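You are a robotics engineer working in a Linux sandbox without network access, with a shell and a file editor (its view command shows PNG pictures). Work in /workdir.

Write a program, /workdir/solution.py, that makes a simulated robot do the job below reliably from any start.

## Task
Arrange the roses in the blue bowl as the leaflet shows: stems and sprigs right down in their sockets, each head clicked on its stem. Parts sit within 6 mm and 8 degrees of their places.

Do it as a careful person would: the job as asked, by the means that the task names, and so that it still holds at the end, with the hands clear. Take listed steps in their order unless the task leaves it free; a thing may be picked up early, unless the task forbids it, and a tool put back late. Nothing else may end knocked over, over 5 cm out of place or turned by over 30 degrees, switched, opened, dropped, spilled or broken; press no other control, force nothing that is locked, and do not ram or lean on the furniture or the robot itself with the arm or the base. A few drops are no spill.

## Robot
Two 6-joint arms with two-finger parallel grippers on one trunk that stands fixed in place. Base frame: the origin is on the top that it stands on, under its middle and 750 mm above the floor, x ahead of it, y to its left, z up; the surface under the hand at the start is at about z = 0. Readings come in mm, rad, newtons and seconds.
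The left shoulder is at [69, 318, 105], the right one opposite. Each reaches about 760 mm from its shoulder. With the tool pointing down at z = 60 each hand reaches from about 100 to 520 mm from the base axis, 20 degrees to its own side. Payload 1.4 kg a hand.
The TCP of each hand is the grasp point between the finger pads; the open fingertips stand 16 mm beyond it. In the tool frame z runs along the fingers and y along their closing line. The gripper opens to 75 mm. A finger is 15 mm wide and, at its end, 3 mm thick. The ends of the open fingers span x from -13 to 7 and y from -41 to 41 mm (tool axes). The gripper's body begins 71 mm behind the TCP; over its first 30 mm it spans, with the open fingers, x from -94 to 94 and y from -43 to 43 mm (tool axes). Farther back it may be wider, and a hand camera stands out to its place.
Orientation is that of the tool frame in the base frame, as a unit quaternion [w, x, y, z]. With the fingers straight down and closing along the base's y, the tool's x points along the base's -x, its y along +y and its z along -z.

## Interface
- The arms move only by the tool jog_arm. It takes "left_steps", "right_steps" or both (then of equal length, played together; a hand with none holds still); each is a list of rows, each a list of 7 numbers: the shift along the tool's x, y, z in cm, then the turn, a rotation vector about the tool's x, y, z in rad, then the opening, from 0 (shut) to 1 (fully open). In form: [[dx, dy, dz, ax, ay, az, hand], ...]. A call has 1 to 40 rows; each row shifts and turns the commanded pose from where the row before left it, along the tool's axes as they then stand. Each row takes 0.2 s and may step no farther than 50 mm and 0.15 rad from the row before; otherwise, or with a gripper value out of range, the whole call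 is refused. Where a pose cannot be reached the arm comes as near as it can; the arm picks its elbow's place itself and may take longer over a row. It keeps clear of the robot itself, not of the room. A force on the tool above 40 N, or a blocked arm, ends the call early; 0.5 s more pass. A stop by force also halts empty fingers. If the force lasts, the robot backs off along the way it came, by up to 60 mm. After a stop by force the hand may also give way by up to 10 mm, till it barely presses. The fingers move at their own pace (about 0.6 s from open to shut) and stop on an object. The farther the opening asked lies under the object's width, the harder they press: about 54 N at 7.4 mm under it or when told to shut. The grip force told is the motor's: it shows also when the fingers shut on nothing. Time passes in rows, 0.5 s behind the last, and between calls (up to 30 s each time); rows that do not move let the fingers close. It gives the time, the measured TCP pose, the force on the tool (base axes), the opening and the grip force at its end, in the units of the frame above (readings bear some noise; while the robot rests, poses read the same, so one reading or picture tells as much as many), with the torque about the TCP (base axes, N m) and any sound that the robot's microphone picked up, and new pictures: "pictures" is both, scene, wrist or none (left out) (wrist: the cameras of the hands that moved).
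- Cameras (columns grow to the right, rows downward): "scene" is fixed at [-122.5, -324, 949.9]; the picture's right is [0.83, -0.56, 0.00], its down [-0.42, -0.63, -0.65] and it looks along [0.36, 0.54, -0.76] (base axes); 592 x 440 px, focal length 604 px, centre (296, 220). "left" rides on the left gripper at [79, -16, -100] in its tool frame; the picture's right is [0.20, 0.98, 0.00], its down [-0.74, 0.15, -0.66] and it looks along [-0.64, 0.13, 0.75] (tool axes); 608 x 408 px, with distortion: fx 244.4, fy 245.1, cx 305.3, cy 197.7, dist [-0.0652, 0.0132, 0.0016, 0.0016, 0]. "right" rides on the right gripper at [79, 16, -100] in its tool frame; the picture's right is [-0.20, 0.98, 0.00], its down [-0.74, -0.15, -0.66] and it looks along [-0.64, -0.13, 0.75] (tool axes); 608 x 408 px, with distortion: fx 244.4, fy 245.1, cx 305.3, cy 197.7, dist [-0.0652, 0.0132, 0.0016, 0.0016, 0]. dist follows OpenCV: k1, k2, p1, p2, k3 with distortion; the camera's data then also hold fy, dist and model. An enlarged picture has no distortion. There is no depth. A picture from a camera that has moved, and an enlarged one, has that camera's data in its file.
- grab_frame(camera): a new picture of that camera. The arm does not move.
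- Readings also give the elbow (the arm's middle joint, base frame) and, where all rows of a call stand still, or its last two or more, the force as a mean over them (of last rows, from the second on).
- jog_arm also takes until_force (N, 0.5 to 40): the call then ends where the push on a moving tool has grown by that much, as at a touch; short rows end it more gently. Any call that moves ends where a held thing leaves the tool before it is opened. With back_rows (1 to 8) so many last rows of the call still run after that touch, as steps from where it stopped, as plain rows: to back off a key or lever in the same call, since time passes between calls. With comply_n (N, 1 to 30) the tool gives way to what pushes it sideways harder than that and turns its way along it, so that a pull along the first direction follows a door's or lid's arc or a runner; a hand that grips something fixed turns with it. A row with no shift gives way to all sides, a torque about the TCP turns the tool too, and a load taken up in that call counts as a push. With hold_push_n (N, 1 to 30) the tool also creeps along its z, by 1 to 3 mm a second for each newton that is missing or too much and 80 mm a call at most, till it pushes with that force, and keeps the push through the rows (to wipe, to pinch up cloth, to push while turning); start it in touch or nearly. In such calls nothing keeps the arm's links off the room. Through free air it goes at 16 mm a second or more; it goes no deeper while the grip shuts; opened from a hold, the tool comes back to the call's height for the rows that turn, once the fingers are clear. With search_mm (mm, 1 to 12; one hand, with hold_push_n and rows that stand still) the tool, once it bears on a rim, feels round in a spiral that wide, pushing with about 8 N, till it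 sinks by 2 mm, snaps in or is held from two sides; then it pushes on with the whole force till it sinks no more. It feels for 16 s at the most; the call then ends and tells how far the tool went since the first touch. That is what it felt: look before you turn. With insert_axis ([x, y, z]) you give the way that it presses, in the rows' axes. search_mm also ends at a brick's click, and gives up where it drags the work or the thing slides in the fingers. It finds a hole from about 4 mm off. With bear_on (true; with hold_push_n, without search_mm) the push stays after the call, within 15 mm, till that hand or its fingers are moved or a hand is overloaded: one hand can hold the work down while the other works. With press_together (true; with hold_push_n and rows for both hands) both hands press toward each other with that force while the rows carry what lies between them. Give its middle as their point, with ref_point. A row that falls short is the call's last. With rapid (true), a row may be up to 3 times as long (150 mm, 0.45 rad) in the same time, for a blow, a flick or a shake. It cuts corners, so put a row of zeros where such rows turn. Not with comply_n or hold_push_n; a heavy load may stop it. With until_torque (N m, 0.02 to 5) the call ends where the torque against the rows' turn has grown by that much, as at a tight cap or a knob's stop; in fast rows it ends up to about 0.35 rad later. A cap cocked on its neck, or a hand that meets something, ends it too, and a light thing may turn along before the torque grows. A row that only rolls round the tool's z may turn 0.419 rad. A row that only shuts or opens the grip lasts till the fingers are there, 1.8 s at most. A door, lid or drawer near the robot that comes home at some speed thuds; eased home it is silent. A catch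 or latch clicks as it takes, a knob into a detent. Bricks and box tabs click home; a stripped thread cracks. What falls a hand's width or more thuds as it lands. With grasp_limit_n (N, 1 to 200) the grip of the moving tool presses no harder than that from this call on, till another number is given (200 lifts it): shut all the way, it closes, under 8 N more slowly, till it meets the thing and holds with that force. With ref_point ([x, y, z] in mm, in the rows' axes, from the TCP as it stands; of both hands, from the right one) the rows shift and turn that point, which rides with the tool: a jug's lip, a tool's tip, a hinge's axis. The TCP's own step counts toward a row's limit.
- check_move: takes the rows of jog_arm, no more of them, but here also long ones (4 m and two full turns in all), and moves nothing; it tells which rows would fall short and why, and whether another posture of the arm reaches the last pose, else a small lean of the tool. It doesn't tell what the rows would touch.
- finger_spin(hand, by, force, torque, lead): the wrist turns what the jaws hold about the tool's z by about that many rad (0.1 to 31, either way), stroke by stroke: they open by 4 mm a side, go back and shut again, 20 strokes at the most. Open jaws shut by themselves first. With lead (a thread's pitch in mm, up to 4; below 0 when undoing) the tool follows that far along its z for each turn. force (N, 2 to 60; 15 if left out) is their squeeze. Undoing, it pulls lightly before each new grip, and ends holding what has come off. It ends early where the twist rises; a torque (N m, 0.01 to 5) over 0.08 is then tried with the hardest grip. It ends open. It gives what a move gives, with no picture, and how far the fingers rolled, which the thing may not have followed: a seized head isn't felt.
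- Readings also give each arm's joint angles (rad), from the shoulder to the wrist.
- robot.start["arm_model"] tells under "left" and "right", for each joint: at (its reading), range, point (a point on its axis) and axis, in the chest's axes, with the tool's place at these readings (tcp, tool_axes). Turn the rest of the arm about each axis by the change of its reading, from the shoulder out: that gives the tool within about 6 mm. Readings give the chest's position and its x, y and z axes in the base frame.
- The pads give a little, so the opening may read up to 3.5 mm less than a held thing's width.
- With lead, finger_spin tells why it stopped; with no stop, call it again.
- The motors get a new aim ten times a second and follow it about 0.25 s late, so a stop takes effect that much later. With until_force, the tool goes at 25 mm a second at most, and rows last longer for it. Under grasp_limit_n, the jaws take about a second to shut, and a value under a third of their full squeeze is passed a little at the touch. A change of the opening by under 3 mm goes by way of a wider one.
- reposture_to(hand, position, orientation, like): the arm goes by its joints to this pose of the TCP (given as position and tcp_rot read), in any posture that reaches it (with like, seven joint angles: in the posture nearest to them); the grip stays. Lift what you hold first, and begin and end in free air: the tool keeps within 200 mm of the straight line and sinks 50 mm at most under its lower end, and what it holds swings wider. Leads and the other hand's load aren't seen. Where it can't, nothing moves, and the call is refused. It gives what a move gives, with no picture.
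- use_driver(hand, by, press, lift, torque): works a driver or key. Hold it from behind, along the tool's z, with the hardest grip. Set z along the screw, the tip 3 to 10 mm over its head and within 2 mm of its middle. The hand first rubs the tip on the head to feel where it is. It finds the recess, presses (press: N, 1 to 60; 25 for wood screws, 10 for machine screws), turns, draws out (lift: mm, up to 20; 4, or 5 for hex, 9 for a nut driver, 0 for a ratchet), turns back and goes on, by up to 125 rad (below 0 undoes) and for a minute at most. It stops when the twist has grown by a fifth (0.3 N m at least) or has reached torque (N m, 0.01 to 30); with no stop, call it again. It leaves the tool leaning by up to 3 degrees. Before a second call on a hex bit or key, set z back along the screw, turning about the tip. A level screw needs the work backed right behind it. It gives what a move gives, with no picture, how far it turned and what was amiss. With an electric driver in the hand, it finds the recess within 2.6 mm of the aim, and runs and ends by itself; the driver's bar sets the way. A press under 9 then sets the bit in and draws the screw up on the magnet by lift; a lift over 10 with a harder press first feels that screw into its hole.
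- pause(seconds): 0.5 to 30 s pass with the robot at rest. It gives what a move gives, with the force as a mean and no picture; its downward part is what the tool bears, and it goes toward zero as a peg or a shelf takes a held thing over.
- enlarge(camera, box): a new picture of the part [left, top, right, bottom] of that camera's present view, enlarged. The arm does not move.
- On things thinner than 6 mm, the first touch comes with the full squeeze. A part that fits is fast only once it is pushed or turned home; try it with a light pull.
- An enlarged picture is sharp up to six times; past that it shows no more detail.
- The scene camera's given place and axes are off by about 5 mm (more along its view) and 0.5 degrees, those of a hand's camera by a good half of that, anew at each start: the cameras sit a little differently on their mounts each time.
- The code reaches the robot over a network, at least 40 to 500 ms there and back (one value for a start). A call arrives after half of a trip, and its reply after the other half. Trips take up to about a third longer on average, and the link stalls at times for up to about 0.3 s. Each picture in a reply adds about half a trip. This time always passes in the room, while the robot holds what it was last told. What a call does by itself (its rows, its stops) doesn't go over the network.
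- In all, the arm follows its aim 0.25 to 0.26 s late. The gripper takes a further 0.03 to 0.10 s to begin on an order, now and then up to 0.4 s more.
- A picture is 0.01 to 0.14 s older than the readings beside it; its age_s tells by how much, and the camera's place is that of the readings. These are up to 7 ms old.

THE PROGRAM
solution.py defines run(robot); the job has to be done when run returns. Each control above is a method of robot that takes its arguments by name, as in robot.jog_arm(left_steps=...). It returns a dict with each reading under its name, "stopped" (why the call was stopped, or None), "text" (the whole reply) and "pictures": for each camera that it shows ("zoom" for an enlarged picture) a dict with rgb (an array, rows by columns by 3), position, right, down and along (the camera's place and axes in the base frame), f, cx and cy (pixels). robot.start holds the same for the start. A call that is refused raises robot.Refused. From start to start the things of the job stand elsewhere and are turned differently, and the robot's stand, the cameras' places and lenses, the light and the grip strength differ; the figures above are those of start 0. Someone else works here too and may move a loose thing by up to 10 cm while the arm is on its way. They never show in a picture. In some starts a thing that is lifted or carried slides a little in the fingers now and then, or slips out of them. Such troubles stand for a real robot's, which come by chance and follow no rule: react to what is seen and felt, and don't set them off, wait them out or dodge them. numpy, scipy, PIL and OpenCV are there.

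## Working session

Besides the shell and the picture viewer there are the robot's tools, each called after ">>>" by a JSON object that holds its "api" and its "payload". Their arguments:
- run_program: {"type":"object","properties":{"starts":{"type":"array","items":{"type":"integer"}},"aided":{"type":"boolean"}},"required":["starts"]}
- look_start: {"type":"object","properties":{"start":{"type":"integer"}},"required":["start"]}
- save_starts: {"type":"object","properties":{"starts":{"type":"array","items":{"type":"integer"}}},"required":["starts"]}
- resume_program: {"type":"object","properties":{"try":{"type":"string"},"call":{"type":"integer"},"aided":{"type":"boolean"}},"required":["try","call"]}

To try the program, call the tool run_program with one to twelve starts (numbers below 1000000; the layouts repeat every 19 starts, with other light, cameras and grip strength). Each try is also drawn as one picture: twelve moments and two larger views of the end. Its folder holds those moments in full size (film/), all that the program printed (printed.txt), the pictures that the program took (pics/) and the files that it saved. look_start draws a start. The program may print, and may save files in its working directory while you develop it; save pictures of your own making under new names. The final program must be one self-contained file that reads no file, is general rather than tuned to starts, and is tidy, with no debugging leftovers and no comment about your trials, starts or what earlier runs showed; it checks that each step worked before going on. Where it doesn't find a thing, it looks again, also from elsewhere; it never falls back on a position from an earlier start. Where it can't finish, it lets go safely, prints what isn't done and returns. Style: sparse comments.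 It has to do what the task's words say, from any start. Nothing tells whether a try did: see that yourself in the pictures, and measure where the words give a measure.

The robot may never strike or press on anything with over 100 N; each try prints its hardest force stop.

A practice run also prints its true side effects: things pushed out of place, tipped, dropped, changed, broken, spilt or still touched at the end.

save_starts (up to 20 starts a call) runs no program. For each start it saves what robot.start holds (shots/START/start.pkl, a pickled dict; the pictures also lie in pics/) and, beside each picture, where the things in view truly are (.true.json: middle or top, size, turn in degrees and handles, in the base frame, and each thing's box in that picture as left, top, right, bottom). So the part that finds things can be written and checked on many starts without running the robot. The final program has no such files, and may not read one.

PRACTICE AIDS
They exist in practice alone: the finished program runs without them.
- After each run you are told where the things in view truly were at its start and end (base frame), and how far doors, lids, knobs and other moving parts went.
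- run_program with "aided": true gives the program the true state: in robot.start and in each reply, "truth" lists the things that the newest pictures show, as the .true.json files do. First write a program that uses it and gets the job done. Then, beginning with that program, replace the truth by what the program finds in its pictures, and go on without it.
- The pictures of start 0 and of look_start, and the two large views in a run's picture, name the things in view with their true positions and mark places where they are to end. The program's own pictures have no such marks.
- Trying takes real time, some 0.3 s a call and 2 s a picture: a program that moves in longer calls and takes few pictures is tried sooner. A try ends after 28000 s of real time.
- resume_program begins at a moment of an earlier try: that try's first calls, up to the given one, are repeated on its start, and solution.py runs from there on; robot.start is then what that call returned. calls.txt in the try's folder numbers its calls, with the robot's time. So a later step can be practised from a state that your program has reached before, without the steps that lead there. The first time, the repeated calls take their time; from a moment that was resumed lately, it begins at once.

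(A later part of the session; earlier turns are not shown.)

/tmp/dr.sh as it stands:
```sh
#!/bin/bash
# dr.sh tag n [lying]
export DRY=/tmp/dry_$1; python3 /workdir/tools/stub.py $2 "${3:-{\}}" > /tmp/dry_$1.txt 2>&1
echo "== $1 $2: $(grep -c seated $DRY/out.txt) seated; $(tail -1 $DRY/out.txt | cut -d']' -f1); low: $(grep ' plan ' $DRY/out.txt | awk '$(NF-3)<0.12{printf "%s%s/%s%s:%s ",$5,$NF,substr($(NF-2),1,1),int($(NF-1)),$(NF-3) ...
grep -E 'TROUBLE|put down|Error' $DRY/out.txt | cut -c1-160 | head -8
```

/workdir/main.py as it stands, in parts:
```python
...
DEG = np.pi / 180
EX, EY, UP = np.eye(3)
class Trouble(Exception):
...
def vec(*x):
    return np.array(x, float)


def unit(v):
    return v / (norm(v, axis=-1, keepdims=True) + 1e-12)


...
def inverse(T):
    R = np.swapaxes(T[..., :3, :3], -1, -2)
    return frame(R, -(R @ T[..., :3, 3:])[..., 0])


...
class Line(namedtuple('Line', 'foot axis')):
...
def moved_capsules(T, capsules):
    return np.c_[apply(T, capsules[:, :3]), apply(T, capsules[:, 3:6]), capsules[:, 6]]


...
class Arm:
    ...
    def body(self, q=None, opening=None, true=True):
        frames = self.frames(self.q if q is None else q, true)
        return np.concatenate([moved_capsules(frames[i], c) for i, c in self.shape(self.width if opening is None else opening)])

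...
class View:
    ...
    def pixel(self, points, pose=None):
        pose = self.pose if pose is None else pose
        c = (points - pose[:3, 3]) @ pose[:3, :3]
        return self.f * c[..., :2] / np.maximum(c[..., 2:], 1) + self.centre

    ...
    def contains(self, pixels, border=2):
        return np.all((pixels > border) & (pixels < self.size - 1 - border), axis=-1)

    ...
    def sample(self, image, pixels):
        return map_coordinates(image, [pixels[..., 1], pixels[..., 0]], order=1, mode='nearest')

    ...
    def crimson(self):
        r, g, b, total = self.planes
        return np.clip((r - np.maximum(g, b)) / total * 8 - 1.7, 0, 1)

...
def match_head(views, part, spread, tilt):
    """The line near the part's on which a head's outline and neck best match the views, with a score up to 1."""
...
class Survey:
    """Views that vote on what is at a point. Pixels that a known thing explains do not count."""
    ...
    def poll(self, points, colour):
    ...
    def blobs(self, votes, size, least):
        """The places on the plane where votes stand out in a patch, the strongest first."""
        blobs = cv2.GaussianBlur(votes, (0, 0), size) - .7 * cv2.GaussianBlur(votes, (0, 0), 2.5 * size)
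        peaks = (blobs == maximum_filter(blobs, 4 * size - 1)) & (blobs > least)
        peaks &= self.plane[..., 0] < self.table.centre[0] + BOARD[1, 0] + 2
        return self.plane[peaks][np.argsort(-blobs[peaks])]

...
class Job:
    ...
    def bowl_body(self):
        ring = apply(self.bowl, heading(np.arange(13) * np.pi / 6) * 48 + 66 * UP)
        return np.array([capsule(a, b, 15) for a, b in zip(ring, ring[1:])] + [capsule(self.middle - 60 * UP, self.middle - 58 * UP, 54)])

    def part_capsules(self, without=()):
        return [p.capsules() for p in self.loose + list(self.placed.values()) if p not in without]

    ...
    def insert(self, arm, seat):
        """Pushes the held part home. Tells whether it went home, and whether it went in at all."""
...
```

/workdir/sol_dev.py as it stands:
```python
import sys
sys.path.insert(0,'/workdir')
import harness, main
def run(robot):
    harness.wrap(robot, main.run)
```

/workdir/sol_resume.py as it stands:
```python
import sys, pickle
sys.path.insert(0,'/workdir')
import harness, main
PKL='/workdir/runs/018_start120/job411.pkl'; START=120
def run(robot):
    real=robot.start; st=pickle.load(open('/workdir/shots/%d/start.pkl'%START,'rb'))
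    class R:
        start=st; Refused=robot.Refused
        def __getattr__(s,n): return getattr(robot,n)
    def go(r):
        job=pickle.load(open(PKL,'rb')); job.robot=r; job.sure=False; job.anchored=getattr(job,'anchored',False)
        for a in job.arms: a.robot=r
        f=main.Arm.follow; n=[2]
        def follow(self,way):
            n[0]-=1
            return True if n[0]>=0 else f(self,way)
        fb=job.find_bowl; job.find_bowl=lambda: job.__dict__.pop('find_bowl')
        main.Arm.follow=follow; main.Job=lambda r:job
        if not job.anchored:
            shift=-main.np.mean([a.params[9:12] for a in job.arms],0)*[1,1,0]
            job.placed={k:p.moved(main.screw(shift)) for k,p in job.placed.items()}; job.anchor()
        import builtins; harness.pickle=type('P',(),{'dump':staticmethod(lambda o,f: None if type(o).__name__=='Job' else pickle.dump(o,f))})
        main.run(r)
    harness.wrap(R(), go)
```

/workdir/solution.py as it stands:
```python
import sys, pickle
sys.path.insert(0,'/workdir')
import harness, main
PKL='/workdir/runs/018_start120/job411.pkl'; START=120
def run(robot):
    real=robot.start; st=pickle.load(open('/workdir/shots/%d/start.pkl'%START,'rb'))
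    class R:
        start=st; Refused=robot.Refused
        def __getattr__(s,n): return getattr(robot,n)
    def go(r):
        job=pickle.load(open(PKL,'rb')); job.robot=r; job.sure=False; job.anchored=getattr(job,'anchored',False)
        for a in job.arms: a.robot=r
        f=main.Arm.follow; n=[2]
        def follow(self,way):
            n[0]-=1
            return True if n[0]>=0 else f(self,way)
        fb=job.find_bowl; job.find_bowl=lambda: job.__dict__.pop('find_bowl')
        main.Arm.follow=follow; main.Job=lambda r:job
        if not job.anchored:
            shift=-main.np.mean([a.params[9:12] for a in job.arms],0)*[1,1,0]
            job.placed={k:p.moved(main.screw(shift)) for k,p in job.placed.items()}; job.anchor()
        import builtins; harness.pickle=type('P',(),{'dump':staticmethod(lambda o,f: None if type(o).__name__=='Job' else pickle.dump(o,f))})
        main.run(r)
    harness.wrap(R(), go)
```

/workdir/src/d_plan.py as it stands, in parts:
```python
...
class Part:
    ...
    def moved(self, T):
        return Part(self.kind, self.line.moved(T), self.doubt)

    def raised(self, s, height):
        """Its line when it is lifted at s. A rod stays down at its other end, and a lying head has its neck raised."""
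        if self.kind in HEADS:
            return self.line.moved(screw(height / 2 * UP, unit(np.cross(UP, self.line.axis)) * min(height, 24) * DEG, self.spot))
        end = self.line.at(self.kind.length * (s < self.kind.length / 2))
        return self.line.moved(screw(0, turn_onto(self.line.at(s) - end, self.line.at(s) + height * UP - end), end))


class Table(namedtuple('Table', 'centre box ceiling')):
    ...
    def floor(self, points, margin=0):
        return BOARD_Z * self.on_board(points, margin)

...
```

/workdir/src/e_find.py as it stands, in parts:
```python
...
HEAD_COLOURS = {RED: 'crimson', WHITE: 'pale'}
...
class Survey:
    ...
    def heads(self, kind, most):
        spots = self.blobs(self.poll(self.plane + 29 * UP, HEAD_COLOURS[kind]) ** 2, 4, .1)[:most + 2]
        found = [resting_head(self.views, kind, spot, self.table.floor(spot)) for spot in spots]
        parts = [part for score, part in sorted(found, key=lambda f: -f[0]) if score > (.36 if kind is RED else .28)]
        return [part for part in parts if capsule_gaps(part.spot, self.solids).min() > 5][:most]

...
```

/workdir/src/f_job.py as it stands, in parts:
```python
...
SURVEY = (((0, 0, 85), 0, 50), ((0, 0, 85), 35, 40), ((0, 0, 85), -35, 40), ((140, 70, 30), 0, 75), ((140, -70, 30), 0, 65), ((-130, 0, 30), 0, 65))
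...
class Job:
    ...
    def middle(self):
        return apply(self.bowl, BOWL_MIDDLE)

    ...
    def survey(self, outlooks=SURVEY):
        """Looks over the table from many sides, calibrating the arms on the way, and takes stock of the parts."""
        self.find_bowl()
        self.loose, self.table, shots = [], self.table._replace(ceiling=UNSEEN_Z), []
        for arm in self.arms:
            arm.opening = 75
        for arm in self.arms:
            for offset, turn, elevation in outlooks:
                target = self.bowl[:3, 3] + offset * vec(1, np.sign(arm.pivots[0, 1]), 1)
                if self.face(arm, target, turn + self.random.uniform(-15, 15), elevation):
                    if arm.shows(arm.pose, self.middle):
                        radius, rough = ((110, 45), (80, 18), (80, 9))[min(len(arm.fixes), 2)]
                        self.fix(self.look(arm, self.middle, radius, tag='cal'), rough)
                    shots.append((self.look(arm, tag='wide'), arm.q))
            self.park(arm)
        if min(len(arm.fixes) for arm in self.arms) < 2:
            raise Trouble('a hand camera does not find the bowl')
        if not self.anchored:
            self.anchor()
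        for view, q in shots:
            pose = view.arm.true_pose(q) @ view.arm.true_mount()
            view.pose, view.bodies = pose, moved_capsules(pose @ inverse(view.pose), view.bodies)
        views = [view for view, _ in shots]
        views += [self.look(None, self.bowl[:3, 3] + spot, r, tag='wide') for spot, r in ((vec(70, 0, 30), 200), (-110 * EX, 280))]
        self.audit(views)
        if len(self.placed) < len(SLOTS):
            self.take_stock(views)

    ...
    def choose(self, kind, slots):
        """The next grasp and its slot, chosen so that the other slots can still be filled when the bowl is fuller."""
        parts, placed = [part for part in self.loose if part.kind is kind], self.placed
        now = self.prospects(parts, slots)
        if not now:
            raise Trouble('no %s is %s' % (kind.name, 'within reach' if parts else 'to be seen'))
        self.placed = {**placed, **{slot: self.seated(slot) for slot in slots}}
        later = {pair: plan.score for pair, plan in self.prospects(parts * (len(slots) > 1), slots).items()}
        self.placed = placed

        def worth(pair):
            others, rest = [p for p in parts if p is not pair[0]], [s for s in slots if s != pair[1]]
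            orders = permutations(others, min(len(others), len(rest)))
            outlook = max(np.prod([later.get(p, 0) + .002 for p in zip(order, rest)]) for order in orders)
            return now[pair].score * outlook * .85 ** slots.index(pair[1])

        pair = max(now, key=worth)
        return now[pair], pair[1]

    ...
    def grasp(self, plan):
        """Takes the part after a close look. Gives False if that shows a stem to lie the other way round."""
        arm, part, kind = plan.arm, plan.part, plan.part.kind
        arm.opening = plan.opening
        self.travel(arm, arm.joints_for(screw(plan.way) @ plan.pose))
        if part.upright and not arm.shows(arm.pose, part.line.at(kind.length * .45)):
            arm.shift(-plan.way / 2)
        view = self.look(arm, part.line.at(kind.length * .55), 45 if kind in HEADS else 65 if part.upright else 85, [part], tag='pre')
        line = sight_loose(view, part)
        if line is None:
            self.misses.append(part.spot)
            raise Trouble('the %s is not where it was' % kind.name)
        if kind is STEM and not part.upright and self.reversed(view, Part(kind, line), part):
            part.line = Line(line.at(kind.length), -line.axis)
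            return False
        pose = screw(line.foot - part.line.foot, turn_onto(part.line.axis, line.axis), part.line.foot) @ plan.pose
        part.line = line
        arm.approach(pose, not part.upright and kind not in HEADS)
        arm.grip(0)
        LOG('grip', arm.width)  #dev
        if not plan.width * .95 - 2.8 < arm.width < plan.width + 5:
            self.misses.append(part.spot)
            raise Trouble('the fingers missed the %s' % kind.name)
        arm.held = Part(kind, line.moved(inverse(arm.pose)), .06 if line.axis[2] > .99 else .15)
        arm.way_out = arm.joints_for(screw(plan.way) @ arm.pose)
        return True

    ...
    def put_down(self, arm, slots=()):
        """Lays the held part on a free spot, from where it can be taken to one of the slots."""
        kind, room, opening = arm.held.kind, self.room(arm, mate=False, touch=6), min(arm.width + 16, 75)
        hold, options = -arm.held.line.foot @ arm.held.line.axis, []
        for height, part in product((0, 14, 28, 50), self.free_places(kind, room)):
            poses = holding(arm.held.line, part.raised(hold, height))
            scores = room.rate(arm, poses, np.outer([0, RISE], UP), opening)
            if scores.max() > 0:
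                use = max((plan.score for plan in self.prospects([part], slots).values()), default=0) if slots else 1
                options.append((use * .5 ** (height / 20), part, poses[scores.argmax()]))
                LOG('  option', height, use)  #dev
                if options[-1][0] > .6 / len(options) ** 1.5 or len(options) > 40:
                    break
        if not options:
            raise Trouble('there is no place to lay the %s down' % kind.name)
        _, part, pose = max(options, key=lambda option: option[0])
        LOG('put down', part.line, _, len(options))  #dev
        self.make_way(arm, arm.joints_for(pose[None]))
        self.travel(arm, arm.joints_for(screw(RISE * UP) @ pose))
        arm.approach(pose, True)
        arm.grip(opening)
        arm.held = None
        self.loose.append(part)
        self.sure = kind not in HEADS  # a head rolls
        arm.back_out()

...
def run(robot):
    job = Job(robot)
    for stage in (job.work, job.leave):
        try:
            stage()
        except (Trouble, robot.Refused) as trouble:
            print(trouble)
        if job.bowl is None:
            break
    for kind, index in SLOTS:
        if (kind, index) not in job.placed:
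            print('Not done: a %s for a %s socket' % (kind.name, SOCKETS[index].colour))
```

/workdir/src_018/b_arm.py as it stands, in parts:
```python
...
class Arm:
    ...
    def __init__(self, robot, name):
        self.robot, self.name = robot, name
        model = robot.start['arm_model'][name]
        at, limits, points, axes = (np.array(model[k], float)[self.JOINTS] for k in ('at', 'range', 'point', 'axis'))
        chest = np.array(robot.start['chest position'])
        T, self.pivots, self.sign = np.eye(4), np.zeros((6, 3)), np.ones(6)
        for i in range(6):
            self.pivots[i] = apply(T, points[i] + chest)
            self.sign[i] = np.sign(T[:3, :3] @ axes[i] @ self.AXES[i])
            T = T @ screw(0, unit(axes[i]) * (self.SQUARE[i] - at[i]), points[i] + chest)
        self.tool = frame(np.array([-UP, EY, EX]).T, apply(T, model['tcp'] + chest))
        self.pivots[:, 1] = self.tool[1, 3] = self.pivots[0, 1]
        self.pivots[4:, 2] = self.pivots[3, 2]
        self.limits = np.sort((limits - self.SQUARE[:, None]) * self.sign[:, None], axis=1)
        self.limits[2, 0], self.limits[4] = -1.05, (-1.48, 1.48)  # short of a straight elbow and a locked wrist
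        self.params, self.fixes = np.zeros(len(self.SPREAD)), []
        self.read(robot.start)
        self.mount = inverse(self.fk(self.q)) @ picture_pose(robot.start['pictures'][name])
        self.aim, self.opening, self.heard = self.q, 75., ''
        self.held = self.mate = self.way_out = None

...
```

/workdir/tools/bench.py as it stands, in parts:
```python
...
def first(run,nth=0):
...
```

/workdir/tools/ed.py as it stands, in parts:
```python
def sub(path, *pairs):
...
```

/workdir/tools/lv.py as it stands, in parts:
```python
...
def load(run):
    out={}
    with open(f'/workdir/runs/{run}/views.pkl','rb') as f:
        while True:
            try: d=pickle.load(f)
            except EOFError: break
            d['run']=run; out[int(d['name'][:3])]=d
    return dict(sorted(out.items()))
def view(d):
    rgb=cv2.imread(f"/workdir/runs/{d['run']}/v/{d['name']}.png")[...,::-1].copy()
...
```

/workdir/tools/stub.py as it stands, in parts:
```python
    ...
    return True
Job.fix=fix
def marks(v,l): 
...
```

```bash
cd /workdir && cp sol_dev.py solution.py; grep -vE "stands|route|head white" runs/023_start120/out.txt | cut -c1-260 | head -32
```

```text
[0 0s cpu1] anchor [24.91  2.89  0.  ] [274.28 259.38  85.  ] [array([ 6.69,  3.76, -2.8 ]), array([-6.87, -3.75,  1.39])]
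[4 650s cpu2] bowl [274.19 259.34  85.  ] 0.44
[56 738s cpu22] head red head [458.   195.38   0.  ] [(np.float64(0.69), array([454., 192.,  37.]), array([0., 0., 1.])), (np.float64(0.45), array([460., 194.,  31.]), array([0.79, 0.32, 0.53])), (np.float64(0.38), array([459., 193.,  29.]), array([ 0.,  0., -
[56 738s cpu23] head red head [278.   507.38   0.  ] [(np.float64(0.31), array([283., 510.,  25.]), array([0., 0., 1.])), (np.float64(0.22), array([281., 519.,  21.]), array([-0.21,  0.82,  0.54])), (np.float64(0.17), array([287., 516.,  20.]), array([ 0.,  0.
[56 738s cpu26] stock 4 red [454 192   9]; whi [288 108  11]; whi [370 109  10]; whi [452 275   9]
[56 738s cpu27] plan red head [454.09 192.01   8.98] 0.60 left 44.00 2
[59 759s cpu27] sight 0.98 [-3.99 -5.4   0.  ]
[62 764s cpu27] settle left 1 [-0.35 -0.17 -1.61]
[63 766s cpu27] grip 46.30
[64 768s cpu28] stage 2 left 16.78 3.81
[69 779s cpu28]   sight 0 [(1, -0.19), (7, -0.17), (0, -0.43)] [(78, 0.1), (111, 0.04), (122, 0.22)] chi 0 0.15
[70 779s cpu28]   sight 1 [(1, 4.46), (7, 4.45), (0, -2.45)] [(78, -0.5), (111, -0.37), (122, -0.0)] chi 3 0.15
[70 779s cpu28] align [5.71 1.03 0.93] slant 2.2 height 20.6 [-2.6   0.55  4.24] [-0.68 -0.01 -0.74] 0.33
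[72 782s cpu28]   sight 0 [(1, 0.07), (7, 0.06), (0, 0.33)] [(78, -0.05), (111, -0.12), (122, -0.0)] chi 0 0.15
[73 782s cpu28]   sight 1 [(1, 0.03), (7, 0.22), (0, -0.65)] [(78, 0.24), (111, 0.21), (122, -0.5)] chi 2 0.15
[73 782s cpu28] align [-0.44 -0.2  -0.1 ] slant 0.1 height 7.6 [-2.66  0.5   4.6 ] [-0.68 -0.01 -0.74] 0.34
[74 784s cpu28] push 8 0.00 0.00 reached 7.3 [0.   0.42 0.09] [-1.  -1.5  1.9] 46.30  
[75 786s cpu29] push 8.31 3 0 reached 9.2 [-1.03  0.54 -0.01] [1.3 0.4 1.8] 46.30   snap
[80 789s cpu29] seated red head 2
[80 789s cpu29] TROUBLE no red head is to be seen
[88 802s cpu30] bowl [274.15 259.33  85.  ] 0.44
[139 884s cpu54] head red head [278.   510.38   0.  ] [(np.float64(0.3), array([281., 505.,  28.]), array([0., 0., 1.])), (np.float64(0.23), array([283., 512.,  19.]), array([ 0.48, -0.71,  0.52])), (np.float64(0.16), array([287., 516.,  20.]), array([ 0.,  0.
[139 884s cpu59] stock 3 whi [288 108  10]; whi [369 108  12]; whi [451 274  10]
[139 884s cpu59] TROUBLE no red head is to be seen
[143 904s cpu59] bowl [274.14 259.33  85.  ] 0.44
[194 986s cpu80] head red head [278.   510.38   0.  ] [(np.float64(0.33), array([285., 514.,  23.]), array([0., 0., 1.])), (np.float64(0.24), array([283., 520.,  19.]), array([-0.07,  0.85,  0.52])), (np.float64(0.18), array([286., 515.,  20.]), array([ 0.,  0
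[194 986s cpu81] head red head [98.   33.38  0.  ] [(np.float64(0.45), array([94., 18., 24.]), array([0., 0., 1.])), (np.float64(0.43), array([93., 15., 19.]), array([0.03, 0.15, 0.99])), (np.float64(0.72), array([92., 13., 15.]), array([ 0.,  0., -1.]))]
[194 986s cpu86] stock 4 red [92 13 43][ 0.  0. -1.]; whi [287 109   9]; whi [371 108  11]; whi [453 276   9]
[194 986s cpu86] plan red head [92.45 13.36 42.65] 0.00 left 142.00 1
[199 1014s cpu87] sight 0.86 [-3.18 -0.59  0.  ]
[202 1019s cpu87] grip 47.00
[203 1021s cpu91] TROUBLE there is no place to lay the red head down
```

```bash
cd /workdir && cat > /tmp/h3.py <<'EOF'
import sys; sys.path.insert(0,'/workdir/tools')
from bench import *
ims=[];names=[]
for nth in (0,1,2):
    j,vs=first('023_start120',nth)
    known = np.concatenate([moved_capsules(j.bowl, TUBES), *j.part_capsules()])
    s=Survey(vs, np.concatenate([j.bowl_body(), MAST] + [arm.body()[-3:] for arm in j.arms]), known, j.table)
    p=vec(92,13,16); out=[]
    for v,r in zip(vs,s.ranges):
        px=v.pixel(p)
        if v.contains(px): 
            u,w=px.astype(int); out.append('%s:%d/%.1f/%.1f'%(v.name[-10:],norm(p-v.eye)<r[w,u],v.crimson[w,u],v.sample(v.crimson,v.pixel(p+13*UP)[None])[0]))
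    print(nth,out)
    for z in (18,24,29):
        votes=s.poll(s.plane+z*UP,'crimson')**2; b=cv2.GaussianBlur(votes,(0,0),4)-.7*cv2.GaussianBlur(votes,(0,0),10); m=norm(s.plane[...,:2]-p[:2],axis=-1)<25
        print('  ',z,b[m].max(),s.blobs(votes,4,.05)[:5,:2].round().tolist())
EOF
python3 /tmp/h3.py
```

```text
0 ['007_wide_l:1/1.0/0.0', '025_wide_s:1/0.0/0.0']
   18 0.14305544 [[284.0, 528.0], [467.0, 198.0], [83.0, 18.0]]
   24 0.09104578 [[461.0, 195.0], [281.0, 516.0], [83.0, 24.0]]
   29 0.06303933 [[458.0, 195.0], [278.0, 507.0], [89.0, 33.0], [83.0, -6.0]]
1 ['040_wide_l:1/1.0/0.0', '057_wide_s:1/0.0/0.0']
   18 0.14479676 [[284.0, 528.0], [83.0, 18.0]]
   24 0.09136316 [[281.0, 519.0], [83.0, 24.0]]
   29 0.064896286 [[278.0, 510.0], [86.0, 30.0], [83.0, -6.0]]
2 ['061_wide_l:1/1.0/0.0', '065_wide_l:1/1.0/0.0', '069_wide_l:1/0.6/0.0', '082_wide_s:1/0.0/0.0']
   18 0.31456518 [[284.0, 528.0], [92.0, 24.0]]
   24 0.25592005 [[281.0, 528.0], [95.0, 30.0]]
   29 0.22039431 [[278.0, 510.0], [98.0, 33.0]]
```

```bash
cd /workdir && cat > /tmp/e4.py <<'EOF'
import sys; sys.path.insert(0,'/workdir/tools')
from ed import sub
sub('src/e_find.py','''        spots = self.blobs(self.poll(self.plane + 29 * UP, HEAD_COLOURS[kind]) ** 2, 4, .1)[:most + 2]
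''','''        level = self.plane + (self.table.floor(self.plane) + 23)[..., None] * UP
        spots = self.blobs(self.poll(level, HEAD_COLOURS[kind]) ** 2, 4, .07)[:most + 3]
''')
sub('src/d_plan.py','height / 2 * UP, unit(np.cross(UP, self.line.axis)) * min(height, 24) * DEG, self.spot','height / 2 * UP, np.cross(UP, self.line.axis) * height / 100, self.spot')
sub('src/b_arm.py','self.held = self.mate = self.way_out = None','self.held = self.taken = self.mate = self.way_out = None')
sub('src/f_job.py',
'''            for offset, turn, elevation in outlooks:
                target = self.bowl[:3, 3] + offset * vec(1, np.sign(arm.pivots[0, 1]), 1)
''','''            side = vec(1, np.sign(arm.pivots[0, 1]), 1)
            targets = [(self.bowl[:3, 3] + offset * side, turn, elevation) for offset, turn, elevation in outlooks]
            if outlooks is SURVEY:
                targets += product(self.misses[-2:], (-30, 30), [60])
            for target, turn, elevation in targets:
''',
'''        if not now:
''','''        if not parts:
            self.misses.append(self.random.uniform((60, self.middle[1] - 320, 20), (self.middle[0] + 150, self.middle[1] + 250, 20)))
        if not now:
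''',
'''        arm.held = Part(kind, line.moved(inverse(arm.pose)), .06 if line.axis[2] > .99 else .15)
''','''        arm.held, arm.taken = Part(kind, line.moved(inverse(arm.pose)), .06 if line.axis[2] > .99 else .15), (part, arm.pose)
''',
'''"""Lays the held part on a free spot, from where it can be taken to one of the slots."""''','''"""Lays the held part on a free spot, from where it can be taken to one of the slots; or else back where it was."""''',
'product((0, 14, 28, 50), self.free','product((0, 14, 28, 50, 70), self.free',
'''        if not options:
            raise Trouble('there is no place to lay the %s down' % kind.name)
        _, part, pose = max(options, key=lambda option: option[0])
''','''        _, part, pose = max(options, key=lambda option: option[0], default=(0, *arm.taken))
''',
'''                arm.held = None
            if not arm.held and''','''                arm.held = None
                self.misses.append(np.r_[arm.pose[:2, 3], 20])
            if not arm.held and''',
'''    for stage in (job.work, job.leave):
''','''    for stage in [job.work] + [job.leave] * 3:
''')
EOF
python3 /tmp/e4.py && ./build.sh && grep -n "def put_down" -A24 src/f_job.py | tail -14; (/tmp/dr.sh a 6 & /tmp/dr.sh b 4 "{}"; wait); tail -3 /tmp/dry_a.txt
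```

```text
467-                if options[-1][0] > .6 / len(options) ** 1.5 or len(options) > 40:
468-                    break
469-        _, part, pose = max(options, key=lambda option: option[0], default=(0, *arm.taken))
470-        LOG('put down', part.line, _, len(options))  #dev
471-        self.make_way(arm, arm.joints_for(pose[None]))
472-        self.travel(arm, arm.joints_for(screw(RISE * UP) @ pose))
473-        arm.approach(pose, True)
474-        arm.grip(opening)
475-        arm.held = None
476-        self.loose.append(part)
477-        self.sure = kind not in HEADS  # a head rolls
478-        arm.back_out()
479-
480-    # -------- placing
== a 6: 0 seated; ; low:  w: 
TypeError: cannot unpack non-iterable int object
== b 4: 0 seated; ; low:  w: 
TypeError: cannot unpack non-iterable int object
                                                                   ^^^^^^^^^^^^^^^^^^^^^^^^^^^^
TypeError: cannot unpack non-iterable int object
```

```bash
cd /workdir && sed -i 's/^Job.fix=fix$/Job.fix=fix; Job.anchor=lambda j:None/' tools/stub.py && (/tmp/dr.sh a 6 & /tmp/dr.sh b 4 "{}"; wait); tail -3 /tmp/dry_a.txt; cp sol_resume.py solution.py
```

```text
== b 4: 15 seated; [416 578s cpu60; low:  w: 
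== a 6: 15 seated; [416 565s cpu60; low: white4/r52:0.02  w: 
```

>>> {"api": "resume_program", "payload": {"try": "018_start120", "call": 411}}

```text
start 120: the program ran to its end; ended at 3183 s after 1347 calls; force stops 0; side effects: none; picture: runs/024_start120/film.png
truly, at the start (base frame, mm): rose stem middle [192.0, 411.0, 69.0], turned -90.0 degrees; rose stem middle [244.0, 411.0, 69.0], turned -90.0 degrees; green sprig middle [447.0, 342.0, 68.0], turned -90.0 degrees; rose stem middle [296.0, 411.0, 69.0], turned -90.0 degrees; rose stem middle [348.0, 411.0, 69.0], turned -90.0 degrees; green sprig middle [375.0, 352.0, 68.0], turned -86.0 degrees; rose stem middle [400.0, 411.0, 69.0], turned -90.0 degrees; rose stem middle [452.0, 411.0, 69.0], turned -90.0 degrees; green sprig middle [372.0, 176.0, 68.0], turned -90.0 degrees; red rose head middle [71.0, 89.0, 22.0], turned -87.0 degrees; white rose head middle [280.0, 104.0, 30.0], turned -50.0 degrees; red rose head middle [446.0, 104.0, 30.0], turned -10.0 degrees; white rose head middle [363.0, 104.0, 30.0], turned 30.0 degrees; red rose head middle [446.0, 187.0, 30.0], turned 70.0 degrees; white rose head middle [446.0, 270.0, 30.0], turned 110.0 degrees; red cloth napkin middle [255.0, 608.0, 20.0], its own corners [[293.0, 595.0, 1.0], [289.0, 493.0, 1.0], [317.0, 550.0, 24.0], [251.0, 714.0, 1.0]], 20% lying open
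truly, at the end (base frame, mm): rose stem middle [295.0, 205.0, 120.0], turned 177.0 degrees; rose stem middle [206.0, 257.0, 120.0], turned -157.0 degrees; green sprig middle [328.0, 257.0, 120.0], turned -45.0 degrees; rose stem middle [295.0, 309.0, 120.0], turned -49.0 degrees; rose stem middle [290.0, 257.0, 128.0], turned -130.0 degrees; green sprig middle [234.0, 312.0, 120.0], turned -55.0 degrees; rose stem middle [253.0, 279.0, 128.0], turned -105.0 degrees; rose stem middle [253.0, 236.0, 128.0], turned -166.0 degrees; green sprig middle [234.0, 203.0, 120.0], turned -165.0 degrees; red rose head middle [145.0, 57.0, 22.0], turned 50.0 degrees; white rose head middle [167.0, 257.0, 183.0], turned 2.0 degrees; red rose head middle [308.0, 257.0, 199.0], turned -62.0 degrees; white rose head middle [314.0, 344.0, 182.0], turned -6.0 degrees; red rose head middle [244.0, 220.0, 199.0], turned 150.0 degrees; white rose head middle [314.0, 171.0, 182.0], turned 16.0 degrees; red cloth napkin middle [255.0, 608.0, 20.0], its own corners [[293.0, 595.0, 1.0], [289.0, 493.0, 1.0], [317.0, 550.0, 24.0], [251.0, 714.0, 1.0]], 20% lying open
no red head is to be seen
the red head does not show over its seat
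the red head does not show over its seat
the red head does not show over its seat
something is in the way of the left hand
something is in the way of the left hand
the white head does not go home
something is in the way of the right hand
Not done: a red head for a red socket
```

```bash
cd /workdir && cp sol_dev.py solution.py; grep -vE "stands|route|head white|head red|  sight|option|bowl \[|fix" runs/024_start120/out.txt | sed 's/; whi.*//' | cut -c1-150 | sed -n 10,130p
```

```text
[101 838s cpu43] push 7.38 3 0 reached 8.7 [-0.14  0.27  0.04] [ 2.1 -1.  -2.5] 46.30   snap
[106 842s cpu43] seated red head 2
[106 842s cpu43] plan red head [91.51 13.84 42.99] 0.00 left 142.00 1
[109 851s cpu44] sight 0.86 [-0.11 -0.98  0.  ]
[113 858s cpu44] grip 46.60
[114 860s cpu48] put down Line(foot=array([91.41, 12.87, 42.99]), axis=array([ 0.,  0., -1.])) 0 0
[198 1010s cpu82] stock 4 red [94 10 43][ 0.  0. -1.]
[198 1010s cpu82] plan red head [94.1   9.75 43.24] 0.00 left 142.00 1
[205 1051s cpu84] sight 0.84 [-2.56 -0.09  0.  ]
[209 1058s cpu84] grip 46.80
[210 1060s cpu90] put down Line(foot=array([91.54,  9.66, 43.24]), axis=array([ 0.,  0., -1.])) 0 0
[292 1192s cpu118] stock 4 red [95 10 43][ 0.  0. -1.]
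[292 1192s cpu118] plan red head [94.55 10.03 43.21] 0.00 left 142.00 1
[297 1219s cpu119] sight 0.84 [-0.66 -0.44  0.  ]
[300 1224s cpu119] grip 46.80
[301 1226s cpu123] put down Line(foot=array([105.14, 101.63,   9.69]), axis=array([ 0.72, -0.44,  0.53])) 0.00 2
[380 1362s cpu154] stock 3 whi [289 108   9]
[380 1362s cpu154] TROUBLE no red head is to be seen
[466 1498s cpu184] stock 4 red [151  74  13][-0.88  0.36  0.32]
[466 1498s cpu184] plan red head [151.28  74.32  12.53] 0.02 left 60.00 1
[471 1530s cpu185] sight 0.59 [0.38 2.44 0.  ]
[474 1535s cpu185] grip 45.60
[475 1537s cpu185] stage 1 left 10.89 3.17
[490 1564s cpu188] TROUBLE the red head does not show over its seat
[499 1584s cpu192] stage 1 left 10.69 3.17
[512 1604s cpu194] TROUBLE the red head does not show over its seat
[523 1631s cpu200] stage 1 left 10.95 3.17
[533 1645s cpu203] TROUBLE the red head does not show over its seat
[542 1659s cpu217] put down Line(foot=array([85.05, 49.79,  9.69]), axis=array([0.84, 0.12, 0.53])) 0.01 31
[641 1835s cpu256] stock 4 red [82 51 45][ 0.  0. -1.]
[641 1835s cpu256] plan red head [81.72 50.53 45.01] 0.00 left 142.00 1
[646 1873s cpu260] sight 0.87 [0.16 2.28 0.  ]
[649 1878s cpu260] grip 46.10
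[650 1880s cpu264] put down Line(foot=array([144.08,  60.32,   9.69]), axis=array([-0.68, -0.5 ,  0.53])) 0.00 1
[749 2044s cpu300] stock 4 red [102  27  43][ 0.  0. -1.]
[749 2044s cpu300] plan red head [101.62  27.45  42.59] 0.00 left 142.00 1
[754 2076s cpu301] sight 0.89 [-1.52 -1.85  0.  ]
[758 2083s cpu301] grip 46.30
[759 2085s cpu307] put down Line(foot=array([105.36,  84.51,   9.69]), axis=array([ 0.78, -0.34,  0.53])) 0.00 2
[858 2248s cpu347] stock 4 red [154  60  43][ 0.  0. -1.]
[858 2248s cpu347] plan red head [154.14  59.94  43.05] 0.00 left 142.00 1
[861 2278s cpu348] sight 0.88 [ 0.84 -2.92  0.  ]
[864 2283s cpu348] settle left 1 [  6.25 -14.29  15.3 ]
[864 2283s cpu348] TROUBLE something is in the way of the left hand
[878 2302s cpu350] check left left hand would fall short: row 4 (row 4: joint 4 at its end (1 is at the shoulder); short by 5.0 mm and 0.052 rad; no c
[879 2302s cpu350] check left left hand would fall short: row 4 (row 4: joint 4 at its end (1 is at the shoulder); short by 5.0 mm and 0.052 rad; no c
[880 2302s cpu350] check left left hand would fall short: row 2 (row 2: joint 4 at its end (1 is at the shoulder); short by 4.0 mm and 0.017 rad; anot
[881 2302s cpu350] check left left hand would fall short: row 2 (row 2: joint 4 at its end (1 is at the shoulder); short by 4.0 mm and 0.017 rad; anot
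[882 2302s cpu351] check left left hand would fall short: row 2 (row 2: joint 4 at its end (1 is at the shoulder); short by 4.0 mm and 0.017 rad; anot
[883 2302s cpu351] check left left hand would fall short: row 2 (row 2: joint 4 at its end (1 is at the shoulder); short by 4.0 mm and 0.017 rad; anot
[884 2302s cpu351] check left left hand would fall short: row 5, 6, 7 (row 5: joint 4 at its end (1 is at the shoulder); short by 7.0 mm and 0.052 rad
[885 2302s cpu352] check left left hand would fall short: row 2 (row 2: joint 4 at its end (1 is at the shoulder); short by 12.0 mm and 0.052 rad; ano
[944 2396s cpu389] stock 4 red [154  61  43][ 0.  0. -1.]
[944 2396s cpu392] plan white head [370.03 108.5   11.94] 0.63 left 52.00 5
[945 2396s cpu393] check left left hand would fall short: row 25, 26 (row 25: joint 4 at its end (1 is at the shoulder); short by 6.0 mm and 0.035 rad
[946 2396s cpu394] check left left hand would fall short: row 18 (row 18: joint 6 at its end (1 is at the shoulder); short by 10.0 mm and 0.052 rad; a
[951 2438s cpu395] sight 0.32 [-11.12   0.41   0.  ]
[954 2443s cpu395] settle left 1 [ -7.22   9.67 -14.69]
[954 2443s cpu395] TROUBLE something is in the way of the left hand
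[1044 2592s cpu434] stock 4 red [154  61  44][ 0.  0. -1.]
[1044 2592s cpu436] plan white head [371.24 114.72  11.76] 0.61 left 52.00 5
[1047 2623s cpu436] sight 0.52 [ -7.7  -10.64   0.  ]
[1050 2629s cpu436] settle left 1 [-0.57  0.99 -1.57]
[1051 2630s cpu436] grip 45.60
[1052 2632s cpu437] stage 5 left 18.12 3.44
[1062 2666s cpu443] align [12.46 -3.28 -5.64] slant 5.3 height 21.7 [-3.73 -2.44  7.98] [-0.75  0.08 -0.66] 0.34
[1066 2671s cpu443] align [-1.41 -1.04 -0.12] slant 0.9 height 6.5 [-3.91 -2.91  7.97] [-0.75  0.09 -0.65] 0.34
[1069 2677s cpu443] push 8 0.00 0.00 reached 4.9 [ 0.13 -0.1  -0.09] [ 0.7 -1.4  2.3] 45.10    
[1070 2679s cpu443] push 5.91 3 0 reached 6.3 [-1.08  0.29  0.49] [ 3.3 -1.1  3.5] 45.10     
[1071 2682s cpu443] push 7.34 5 0.50 reached 8.5 [-1.05  0.79  0.74] [ 1.4 -1.7  3.5] 45.10      
[1072 2686s cpu443] push 9 8 0.70 reached 10.7 [-0.16  2.71  1.51] [ 3.2 -2.7  4.8] 45.10       
[1075 2693s cpu443] push 8 0.00 0.00 reached 3.7 [ 0.27 -0.48 -0.39] [ 1.  -3.   3.7] 44.90          
[1076 2695s cpu443] push 8 0.00 0.70 reached 4.6 [ 0.73 -0.17 -0.4 ] [ 0.8 -0.2  0.9] 44.90           
[1077 2697s cpu443] push 5.63 3 0 reached 7.6 [-0.73  0.71  0.72] [-3.   0.9 -1.8] 44.90            
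[1078 2700s cpu443] push 8.63 5 0.50 reached 9.5 [-0.51  1.25  0.94] [ 1.9 -2.   3.6] 44.90             
[1079 2704s cpu443] push 9 8 0.70 reached 10.8 [-0.22  2.22  1.39] [ 2.9 -2.2  5. ] 44.90              
[1081 2709s cpu443] push 8 0.00 0.00 reached 1.6 [ 0.65 -0.66 -0.46] [ 0.5 -1.1  4.2] 44.90                
[1082 2711s cpu443] push 8 0.00 0.70 reached 4.6 [0.33 0.92 0.38] [-1.   0.   1.4] 44.90                 
[1083 2713s cpu443] push 5.62 3 0 reached 7.4 [-0.72  0.78  0.54] [ 0.8 -0.9  0.9] 44.90                  
[1084 2716s cpu443] push 8.36 5 0.50 reached 9.7 [-0.66  1.42  0.84] [ 1.2 -2.   4.1] 44.90                   
[1085 2720s cpu443] push 9 8 0.70 reached 11.4 [-0.69  2.14  1.2 ] [ 1.6 -2.   4.1] 44.90                    
[1088 2723s cpu444] align [ 0.42  0.09 -0.08] slant 0.6 height 7.6 [-4.72 -3.24  7.53] [-0.76  0.1  -0.65] 0.35
[1092 2728s cpu444] align [ 1.35 -0.13 -0.47] slant 2.2 height 6.4 [-4.51 -2.99  8.32] [-0.76  0.1  -0.64] 0.35
[1094 2732s cpu444] push 8 0.00 0.00 reached 3.4 [ 0.68  0.15 -0.12] [-0.2 -1.2  1.8] 44.60   
[1095 2734s cpu444] push 8 0.00 0.70 reached 5.3 [ 1.44 -0.04 -0.45] [ 0.8 -1.3  2.1] 44.60    
[1096 2736s cpu444] push 6.31 3 0 reached 7.0 [0.26 0.84 0.39] [1.4 0.  0.9] 44.60     
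[1097 2740s cpu444] push 8.03 5 0.50 reached 9.7 [0.47 1.5  0.69] [ 1.6 -2.4  2.7] 44.60      
[1098 2743s cpu444] push 9 8 0.70 reached 10.7 [1.05 3.07 1.38] [ 1.4 -2.9  5.9] 44.60       
[1101 2750s cpu444] push 8 0.00 0.00 reached 0.4 [ 0.39 -0.98 -0.74] [ 0.8 -1.3  4. ] 44.60          
[1102 2752s cpu444] push 8 0.00 0.70 reached 3.8 [ 1.87 -0.07 -0.8 ] [ 1.3 -0.9  1.3] 44.60           
[1103 2754s cpu444] push 4.84 3 0 reached 7.6 [-2.17  1.56  1.81] [ 3.1 -3.   4. ] 44.60            
[1104 2758s cpu444] push 8.61 5 0.50 reached 9.7 [-0.81  1.63  1.3 ] [ 0.9 -1.1  2.2] 44.60             
[1105 2761s cpu444] push 9 8 0.70 reached 10.7 [-1.49  1.9   1.73] [ 2.7 -5.   6. ] 44.60              
[1108 2768s cpu444] push 8 0.00 0.00 reached 2.0 [ 0.41 -0.15 -0.16] [-0.5 -1.6  3.7] 44.60                 
[1109 2770s cpu444] push 8 0.00 0.70 reached 3.7 [ 2.37  0.45 -0.24] [1.  0.1 1.3] 44.60                  
[1110 2772s cpu444] push 4.69 3 0 reached 7.9 [-1.29  2.27  1.41] [ 0.9 -1.5  3.3] 44.60                   
[1111 2776s cpu444] push 8.89 5 0.50 reached 9.8 [0.06 1.78 0.9 ] [0.7 0.  3.4] 44.60                    
[1112 2779s cpu444] push 9 8 0.70 reached 11.4 [0.55 3.25 1.55] [ 2.8 -2.4  6. ] 44.40                     
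[1114 2784s cpu444] TROUBLE the white head does not go home
[1123 2799s cpu445] bowl moved [-1.58  1.46  0.  ] -0.03
[1123 2799s cpu446] stage 3 left 19.92 3.86
[1129 2810s cpu446] align [ 0.06  0.45 -0.27] slant 10.0 height 22.7 [-5.31 -1.42  9.1 ] [-0.82  0.21 -0.53] 0.27
[1133 2815s cpu446] align [ 0.36 -0.26  0.04] slant 0.6 height 7.5 [-5.1  -1.38 10.06] [-0.82  0.22 -0.52] 0.27
[1134 2817s cpu446] push 8 0.00 0.00 reached 6.5 [-0.2   0.11 -0.  ] [0.5 1.3 1.6] 44.40  
[1135 2819s cpu446] push 7.45 3 0 reached 9.7 [-0.87 -0.29  0.41] [0.2 1.6 1.9] 44.40   
[1136 2823s cpu447] push 9 5 0.50 reached 10.0 [ 0.23 -0.12  0.  ] [1.1 2.7 4.4] 44.40    snap
[1141 2827s cpu447] seated white head 3
[1141 2827s cpu448] plan white head [451.56 274.    10.57] 0.24 left 52.00 5
[1148 2845s cpu449] sight 0.60 [-2.92 -4.96  0.  ]
[1152 2852s cpu449] grip 46.80
[1153 2854s cpu450] stage 5 left 18.87 3.53
[1159 2867s cpu450] align [ 4.13 -2.98 -2.86] slant 1.7 height 17.8 [-2.01  0.89  8.23] [-0.77 -0.   -0.64] 0.34
[1163 2872s cpu451] align [-0.25  0.76  0.49] slant 0.3 height 6.5 [-1.68  0.7   8.41] [-0.77 -0.   -0.64] 0.34
[1164 2874s cpu451] push 8 0.00 0.00 reached 7.2 [ 0.51 -0.39 -0.36] [ 0.1 -2.1  1.7] 46.80  
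[1165 2877s cpu451] push 8.24 3 0 reached 9.4 [-0.07 -0.25 -0.11] [-0.8  1.2 -1.1] 46.80   snap
[1170 2880s cpu451] seated white head 5
[1170 2880s cpu451] plan white head [288.68 108.42   9.88] 0.02 right 52.00 4
[1175 2890s cpu452] sight 0.69 [1.   1.37 0.  ]
[1179 2897s cpu452] grip 45.60
[1180 2899s cpu454] stage 4 right 6.25 3.69
[1186 2913s cpu454] align [ 1.66 -7.56  1.13] slant 1.6 height 23.1 [ 3.12  0.48 -1.42] [-0.8  -0.03 -0.6 ] 0.33
```

```bash
cd /workdir && grep -vE "stands|route|head white|head red|  sight|option|bowl \[|fix" runs/024_start120/out.txt | sed 's/; whi.*//' | cut -c1-150 | sed -n '131,$p'; grep -E "^\[466 .*head red" runs/024_start120/out.txt | sed 's/np.float64//g;s/array//g;s/  */ /g' | cut -c1-250; ls runs/024_start120/v | grep pre | tr '\n' ' '; sed -n '1270,1278p' runs/024_start120/calls.txt | cut -c1-200
```

```text
[1188 2918s cpu454] settle right 1 [ 1.05 -0.22 -6.24]
[1188 2918s cpu454] TROUBLE something is in the way of the right hand
[1197 2935s cpu462] put down Line(foot=array([136.51, 106.16,   9.69]), axis=array([-0.83,  0.18,  0.53])) 0.02 17
[1294 3074s cpu499] stock 2 red [154  60  44][ 0.  0. -1.]
[1294 3074s cpu499] plan white head [135.18 106.93   5.28] 0.02 right 70.00 4
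[1297 3104s cpu500] sight 0.43 [-7.67  3.1   0.  ]
[1300 3109s cpu500] grip 45.80
[1301 3110s cpu502] stage 4 right 16.83 3.76
[1307 3122s cpu502] align [-1.69 -2.21 -1.02] slant 1.8 height 12.1 [ 5.76 -0.64 -0.27] [-0.94  0.02 -0.33] 0.26
[1310 3125s cpu503] align [ 1.39 -0.05  0.88] slant 0.4 height 6.2 [ 6.6  -0.64 -0.68] [-0.94  0.02 -0.33] 0.26
[1312 3129s cpu503] settle right 1 [1.1  0.16 2.09]
[1313 3131s cpu503] push 8 0.00 0.00 reached 6.3 [ 0.57 -0.44  0.37] [-0.9  0.3 -0.4] 45.80    
[1314 3134s cpu503] push 7.29 3 0 reached 11.0 [ 0.77 -2.97  0.55] [-0.8  1.3  3.5] 45.80     snap
[1319 3138s cpu503] seated white head 4
[1347 3183s cpu510] stock 1 red [154  60  44][ 0.  0. -1.]
[466 1498s cpu178] head red head [131. 84.38 0. ] [((0.36), ([120., 89., 29.]), ([0., 0., 1.])), ((0.37), ([127., 85., 21.]), ([-0.88, 0.36, 0.32])), ((0.24), ([121., 90., 21.]), ([ 0., 0., -1.]))]
[466 1498s cpu179] head red head [281. 528.38 0. ] [((0.25), ([272., 525., 29.]), ([0., 0., 1.])), ((0.24), ([283., 532., 20.]), ([0.84, 0.05, 0.53])), ((0.16), ([286., 516., 20.]), ([ 0., 0., -1.]))]
033_pre_l.png 045_pre_l.png 078_pre_l.png 111_pre_l.png 183_pre_l.png 243_pre_l.png 284_pre_l.png 325_pre_l.png 357_pre_l.png 399_pre_l.png 416_pre_l.png 423_pre_r.png 468_pre_r.png 1270 2269.5 s check_move
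1271 2277.6 s jog_arm
1272 2277.7 s enlarge
1273 2277.9 s check_move
1274 2280.9 s jog_arm
1275 2283.2 s jog_arm
1276 2284.0 s jog_arm
1277 2285.6 s jog_arm
1278 2286.4 s jog_arm
```

```bash
cd /workdir && python3 tools/lv.py 3 .75 024_start120 183 184 185 325 357 423
```

```text
(no output)
```

View /tmp/a.png

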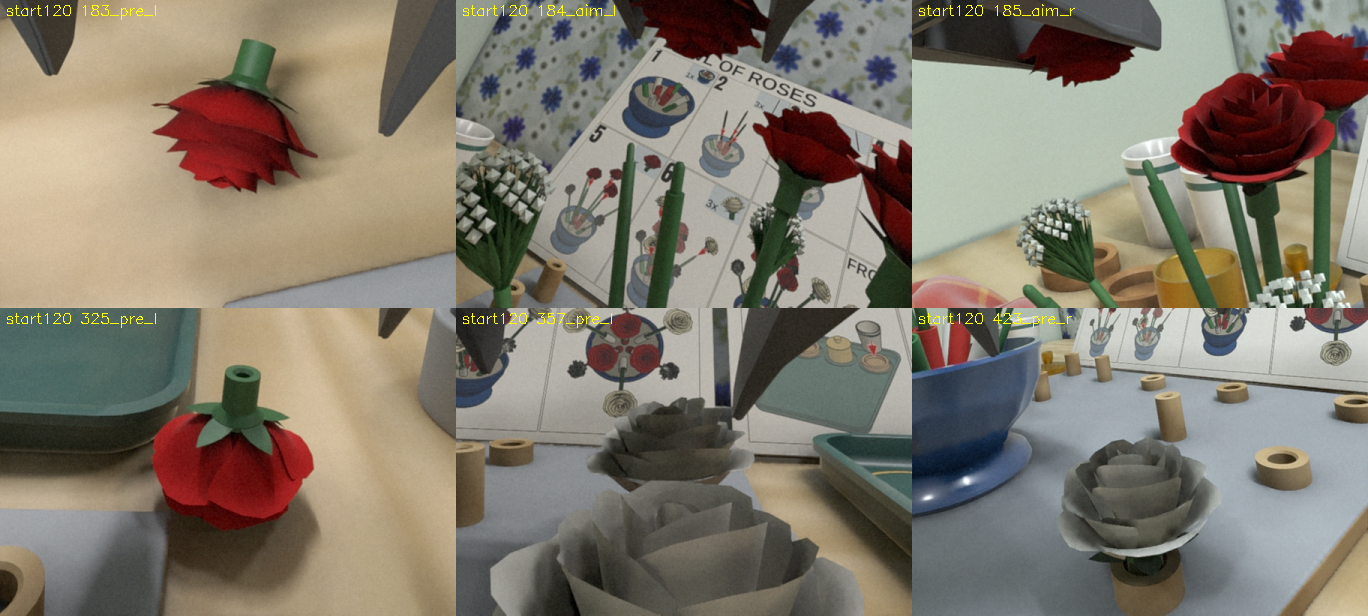

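```bash
cd /workdir && cat > /tmp/h4.py <<'EOF'
import sys; sys.path.insert(0,'/workdir/tools')
from bench import *
for nth in (3,4):
    j,vs=first('024_start120',nth); print(vs[0].name,len(vs))
    for rise in (.53,0,-.3,-.45,-.6,-.7,-.8,-.9,-1):
        RESTING[RED]=rise; ax=vec(np.sqrt(1-rise**2),0,rise)
        sc,l=match_head(vs,Part(RED,Line(vec(125,87,20)-28*ax,ax)),vec(5,5,3),1.5); print(rise,round(sc,2),l.at(28),l.axis)
D=load('024_start120'); v=view(D[183])
for rise in (.53,0,-.3,-.45,-.6,-.7,-.8,-.9,-1):
    RESTING[RED]=rise; ax=vec(np.sqrt(1-rise**2),0,rise)
    sc,l=match_head([v],Part(RED,Line(vec(125,87,20)-28*ax,ax)),vec(5,5,0),1.5); print(rise,round(sc,2),l.at(28),l.axis)
EOF
python3 /tmp/h4.py
```

```text
start120 115_wide_l 17
0.53 0.48 [127.81  87.36  25.77] [ 0.89 -0.45 -0.08]
0 0.65 [127.65  85.69  24.01] [ 0.87 -0.48 -0.09]
-0.3 0.68 [127.29  85.52  21.73] [ 0.83 -0.48 -0.29]
-0.45 0.64 [127.87  84.62  21.66] [ 0.83 -0.47 -0.29]
-0.6 0.6 [125.2   84.78  20.68] [ 0.65 -0.54 -0.53]
-0.7 0.57 [125.55  85.51  17.34] [ 0.67 -0.32 -0.67]
-0.8 0.54 [123.92  86.48  17.62] [ 0.42 -0.43 -0.8 ]
-0.9 0.51 [123.84  87.56  18.78] [ 0.45 -0.44 -0.78]
-1 0.49 [123.97  87.08  18.17] [ 0.48 -0.45 -0.76]
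start120 146_wide_l 21
0.53 0.48 [125.75  85.69  21.54] [-0.79  0.35  0.51]
0 0.66 [126.81  84.92  22.51] [ 0.85 -0.47 -0.23]
-0.3 0.71 [126.68  84.53  22.24] [ 0.82 -0.5  -0.29]
-0.45 0.66 [127.19  85.54  23.15] [ 0.84 -0.46 -0.29]
-0.6 0.61 [125.15  85.98  20.65] [ 0.76 -0.39 -0.52]
-0.7 0.59 [125.28  85.83  20.06] [ 0.77 -0.39 -0.51]
-0.8 0.57 [125.61  85.46  20.24] [ 0.78 -0.37 -0.51]
-0.9 0.54 [126.94  85.07  21.81] [ 0.82 -0.49 -0.3 ]
-1 0.5 [126.02  85.97  20.87] [ 0.78 -0.46 -0.42]
0.53 0.72 [125.51  87.66  20.  ] [ 0.88 -0.48  0.08]
0 0.8 [125.47  87.26  20.  ] [ 0.86 -0.5  -0.06]
-0.3 0.8 [125.34  86.7   20.  ] [ 0.72 -0.49 -0.49]
-0.45 0.78 [125.91  87.49  20.  ] [ 0.63 -0.43 -0.64]
-0.6 0.84 [126.59  88.11  20.  ] [ 0.65 -0.46 -0.6 ]
-0.7 0.83 [125.78  87.63  20.  ] [ 0.63 -0.46 -0.63]
-0.8 0.8 [126.37  87.67  20.  ] [ 0.6  -0.43 -0.68]
-0.9 0.78 [126.88  88.46  20.  ] [ 0.57 -0.41 -0.71]
-1 0.74 [125.64  86.9   20.  ] [ 0.57 -0.42 -0.7 ]
```

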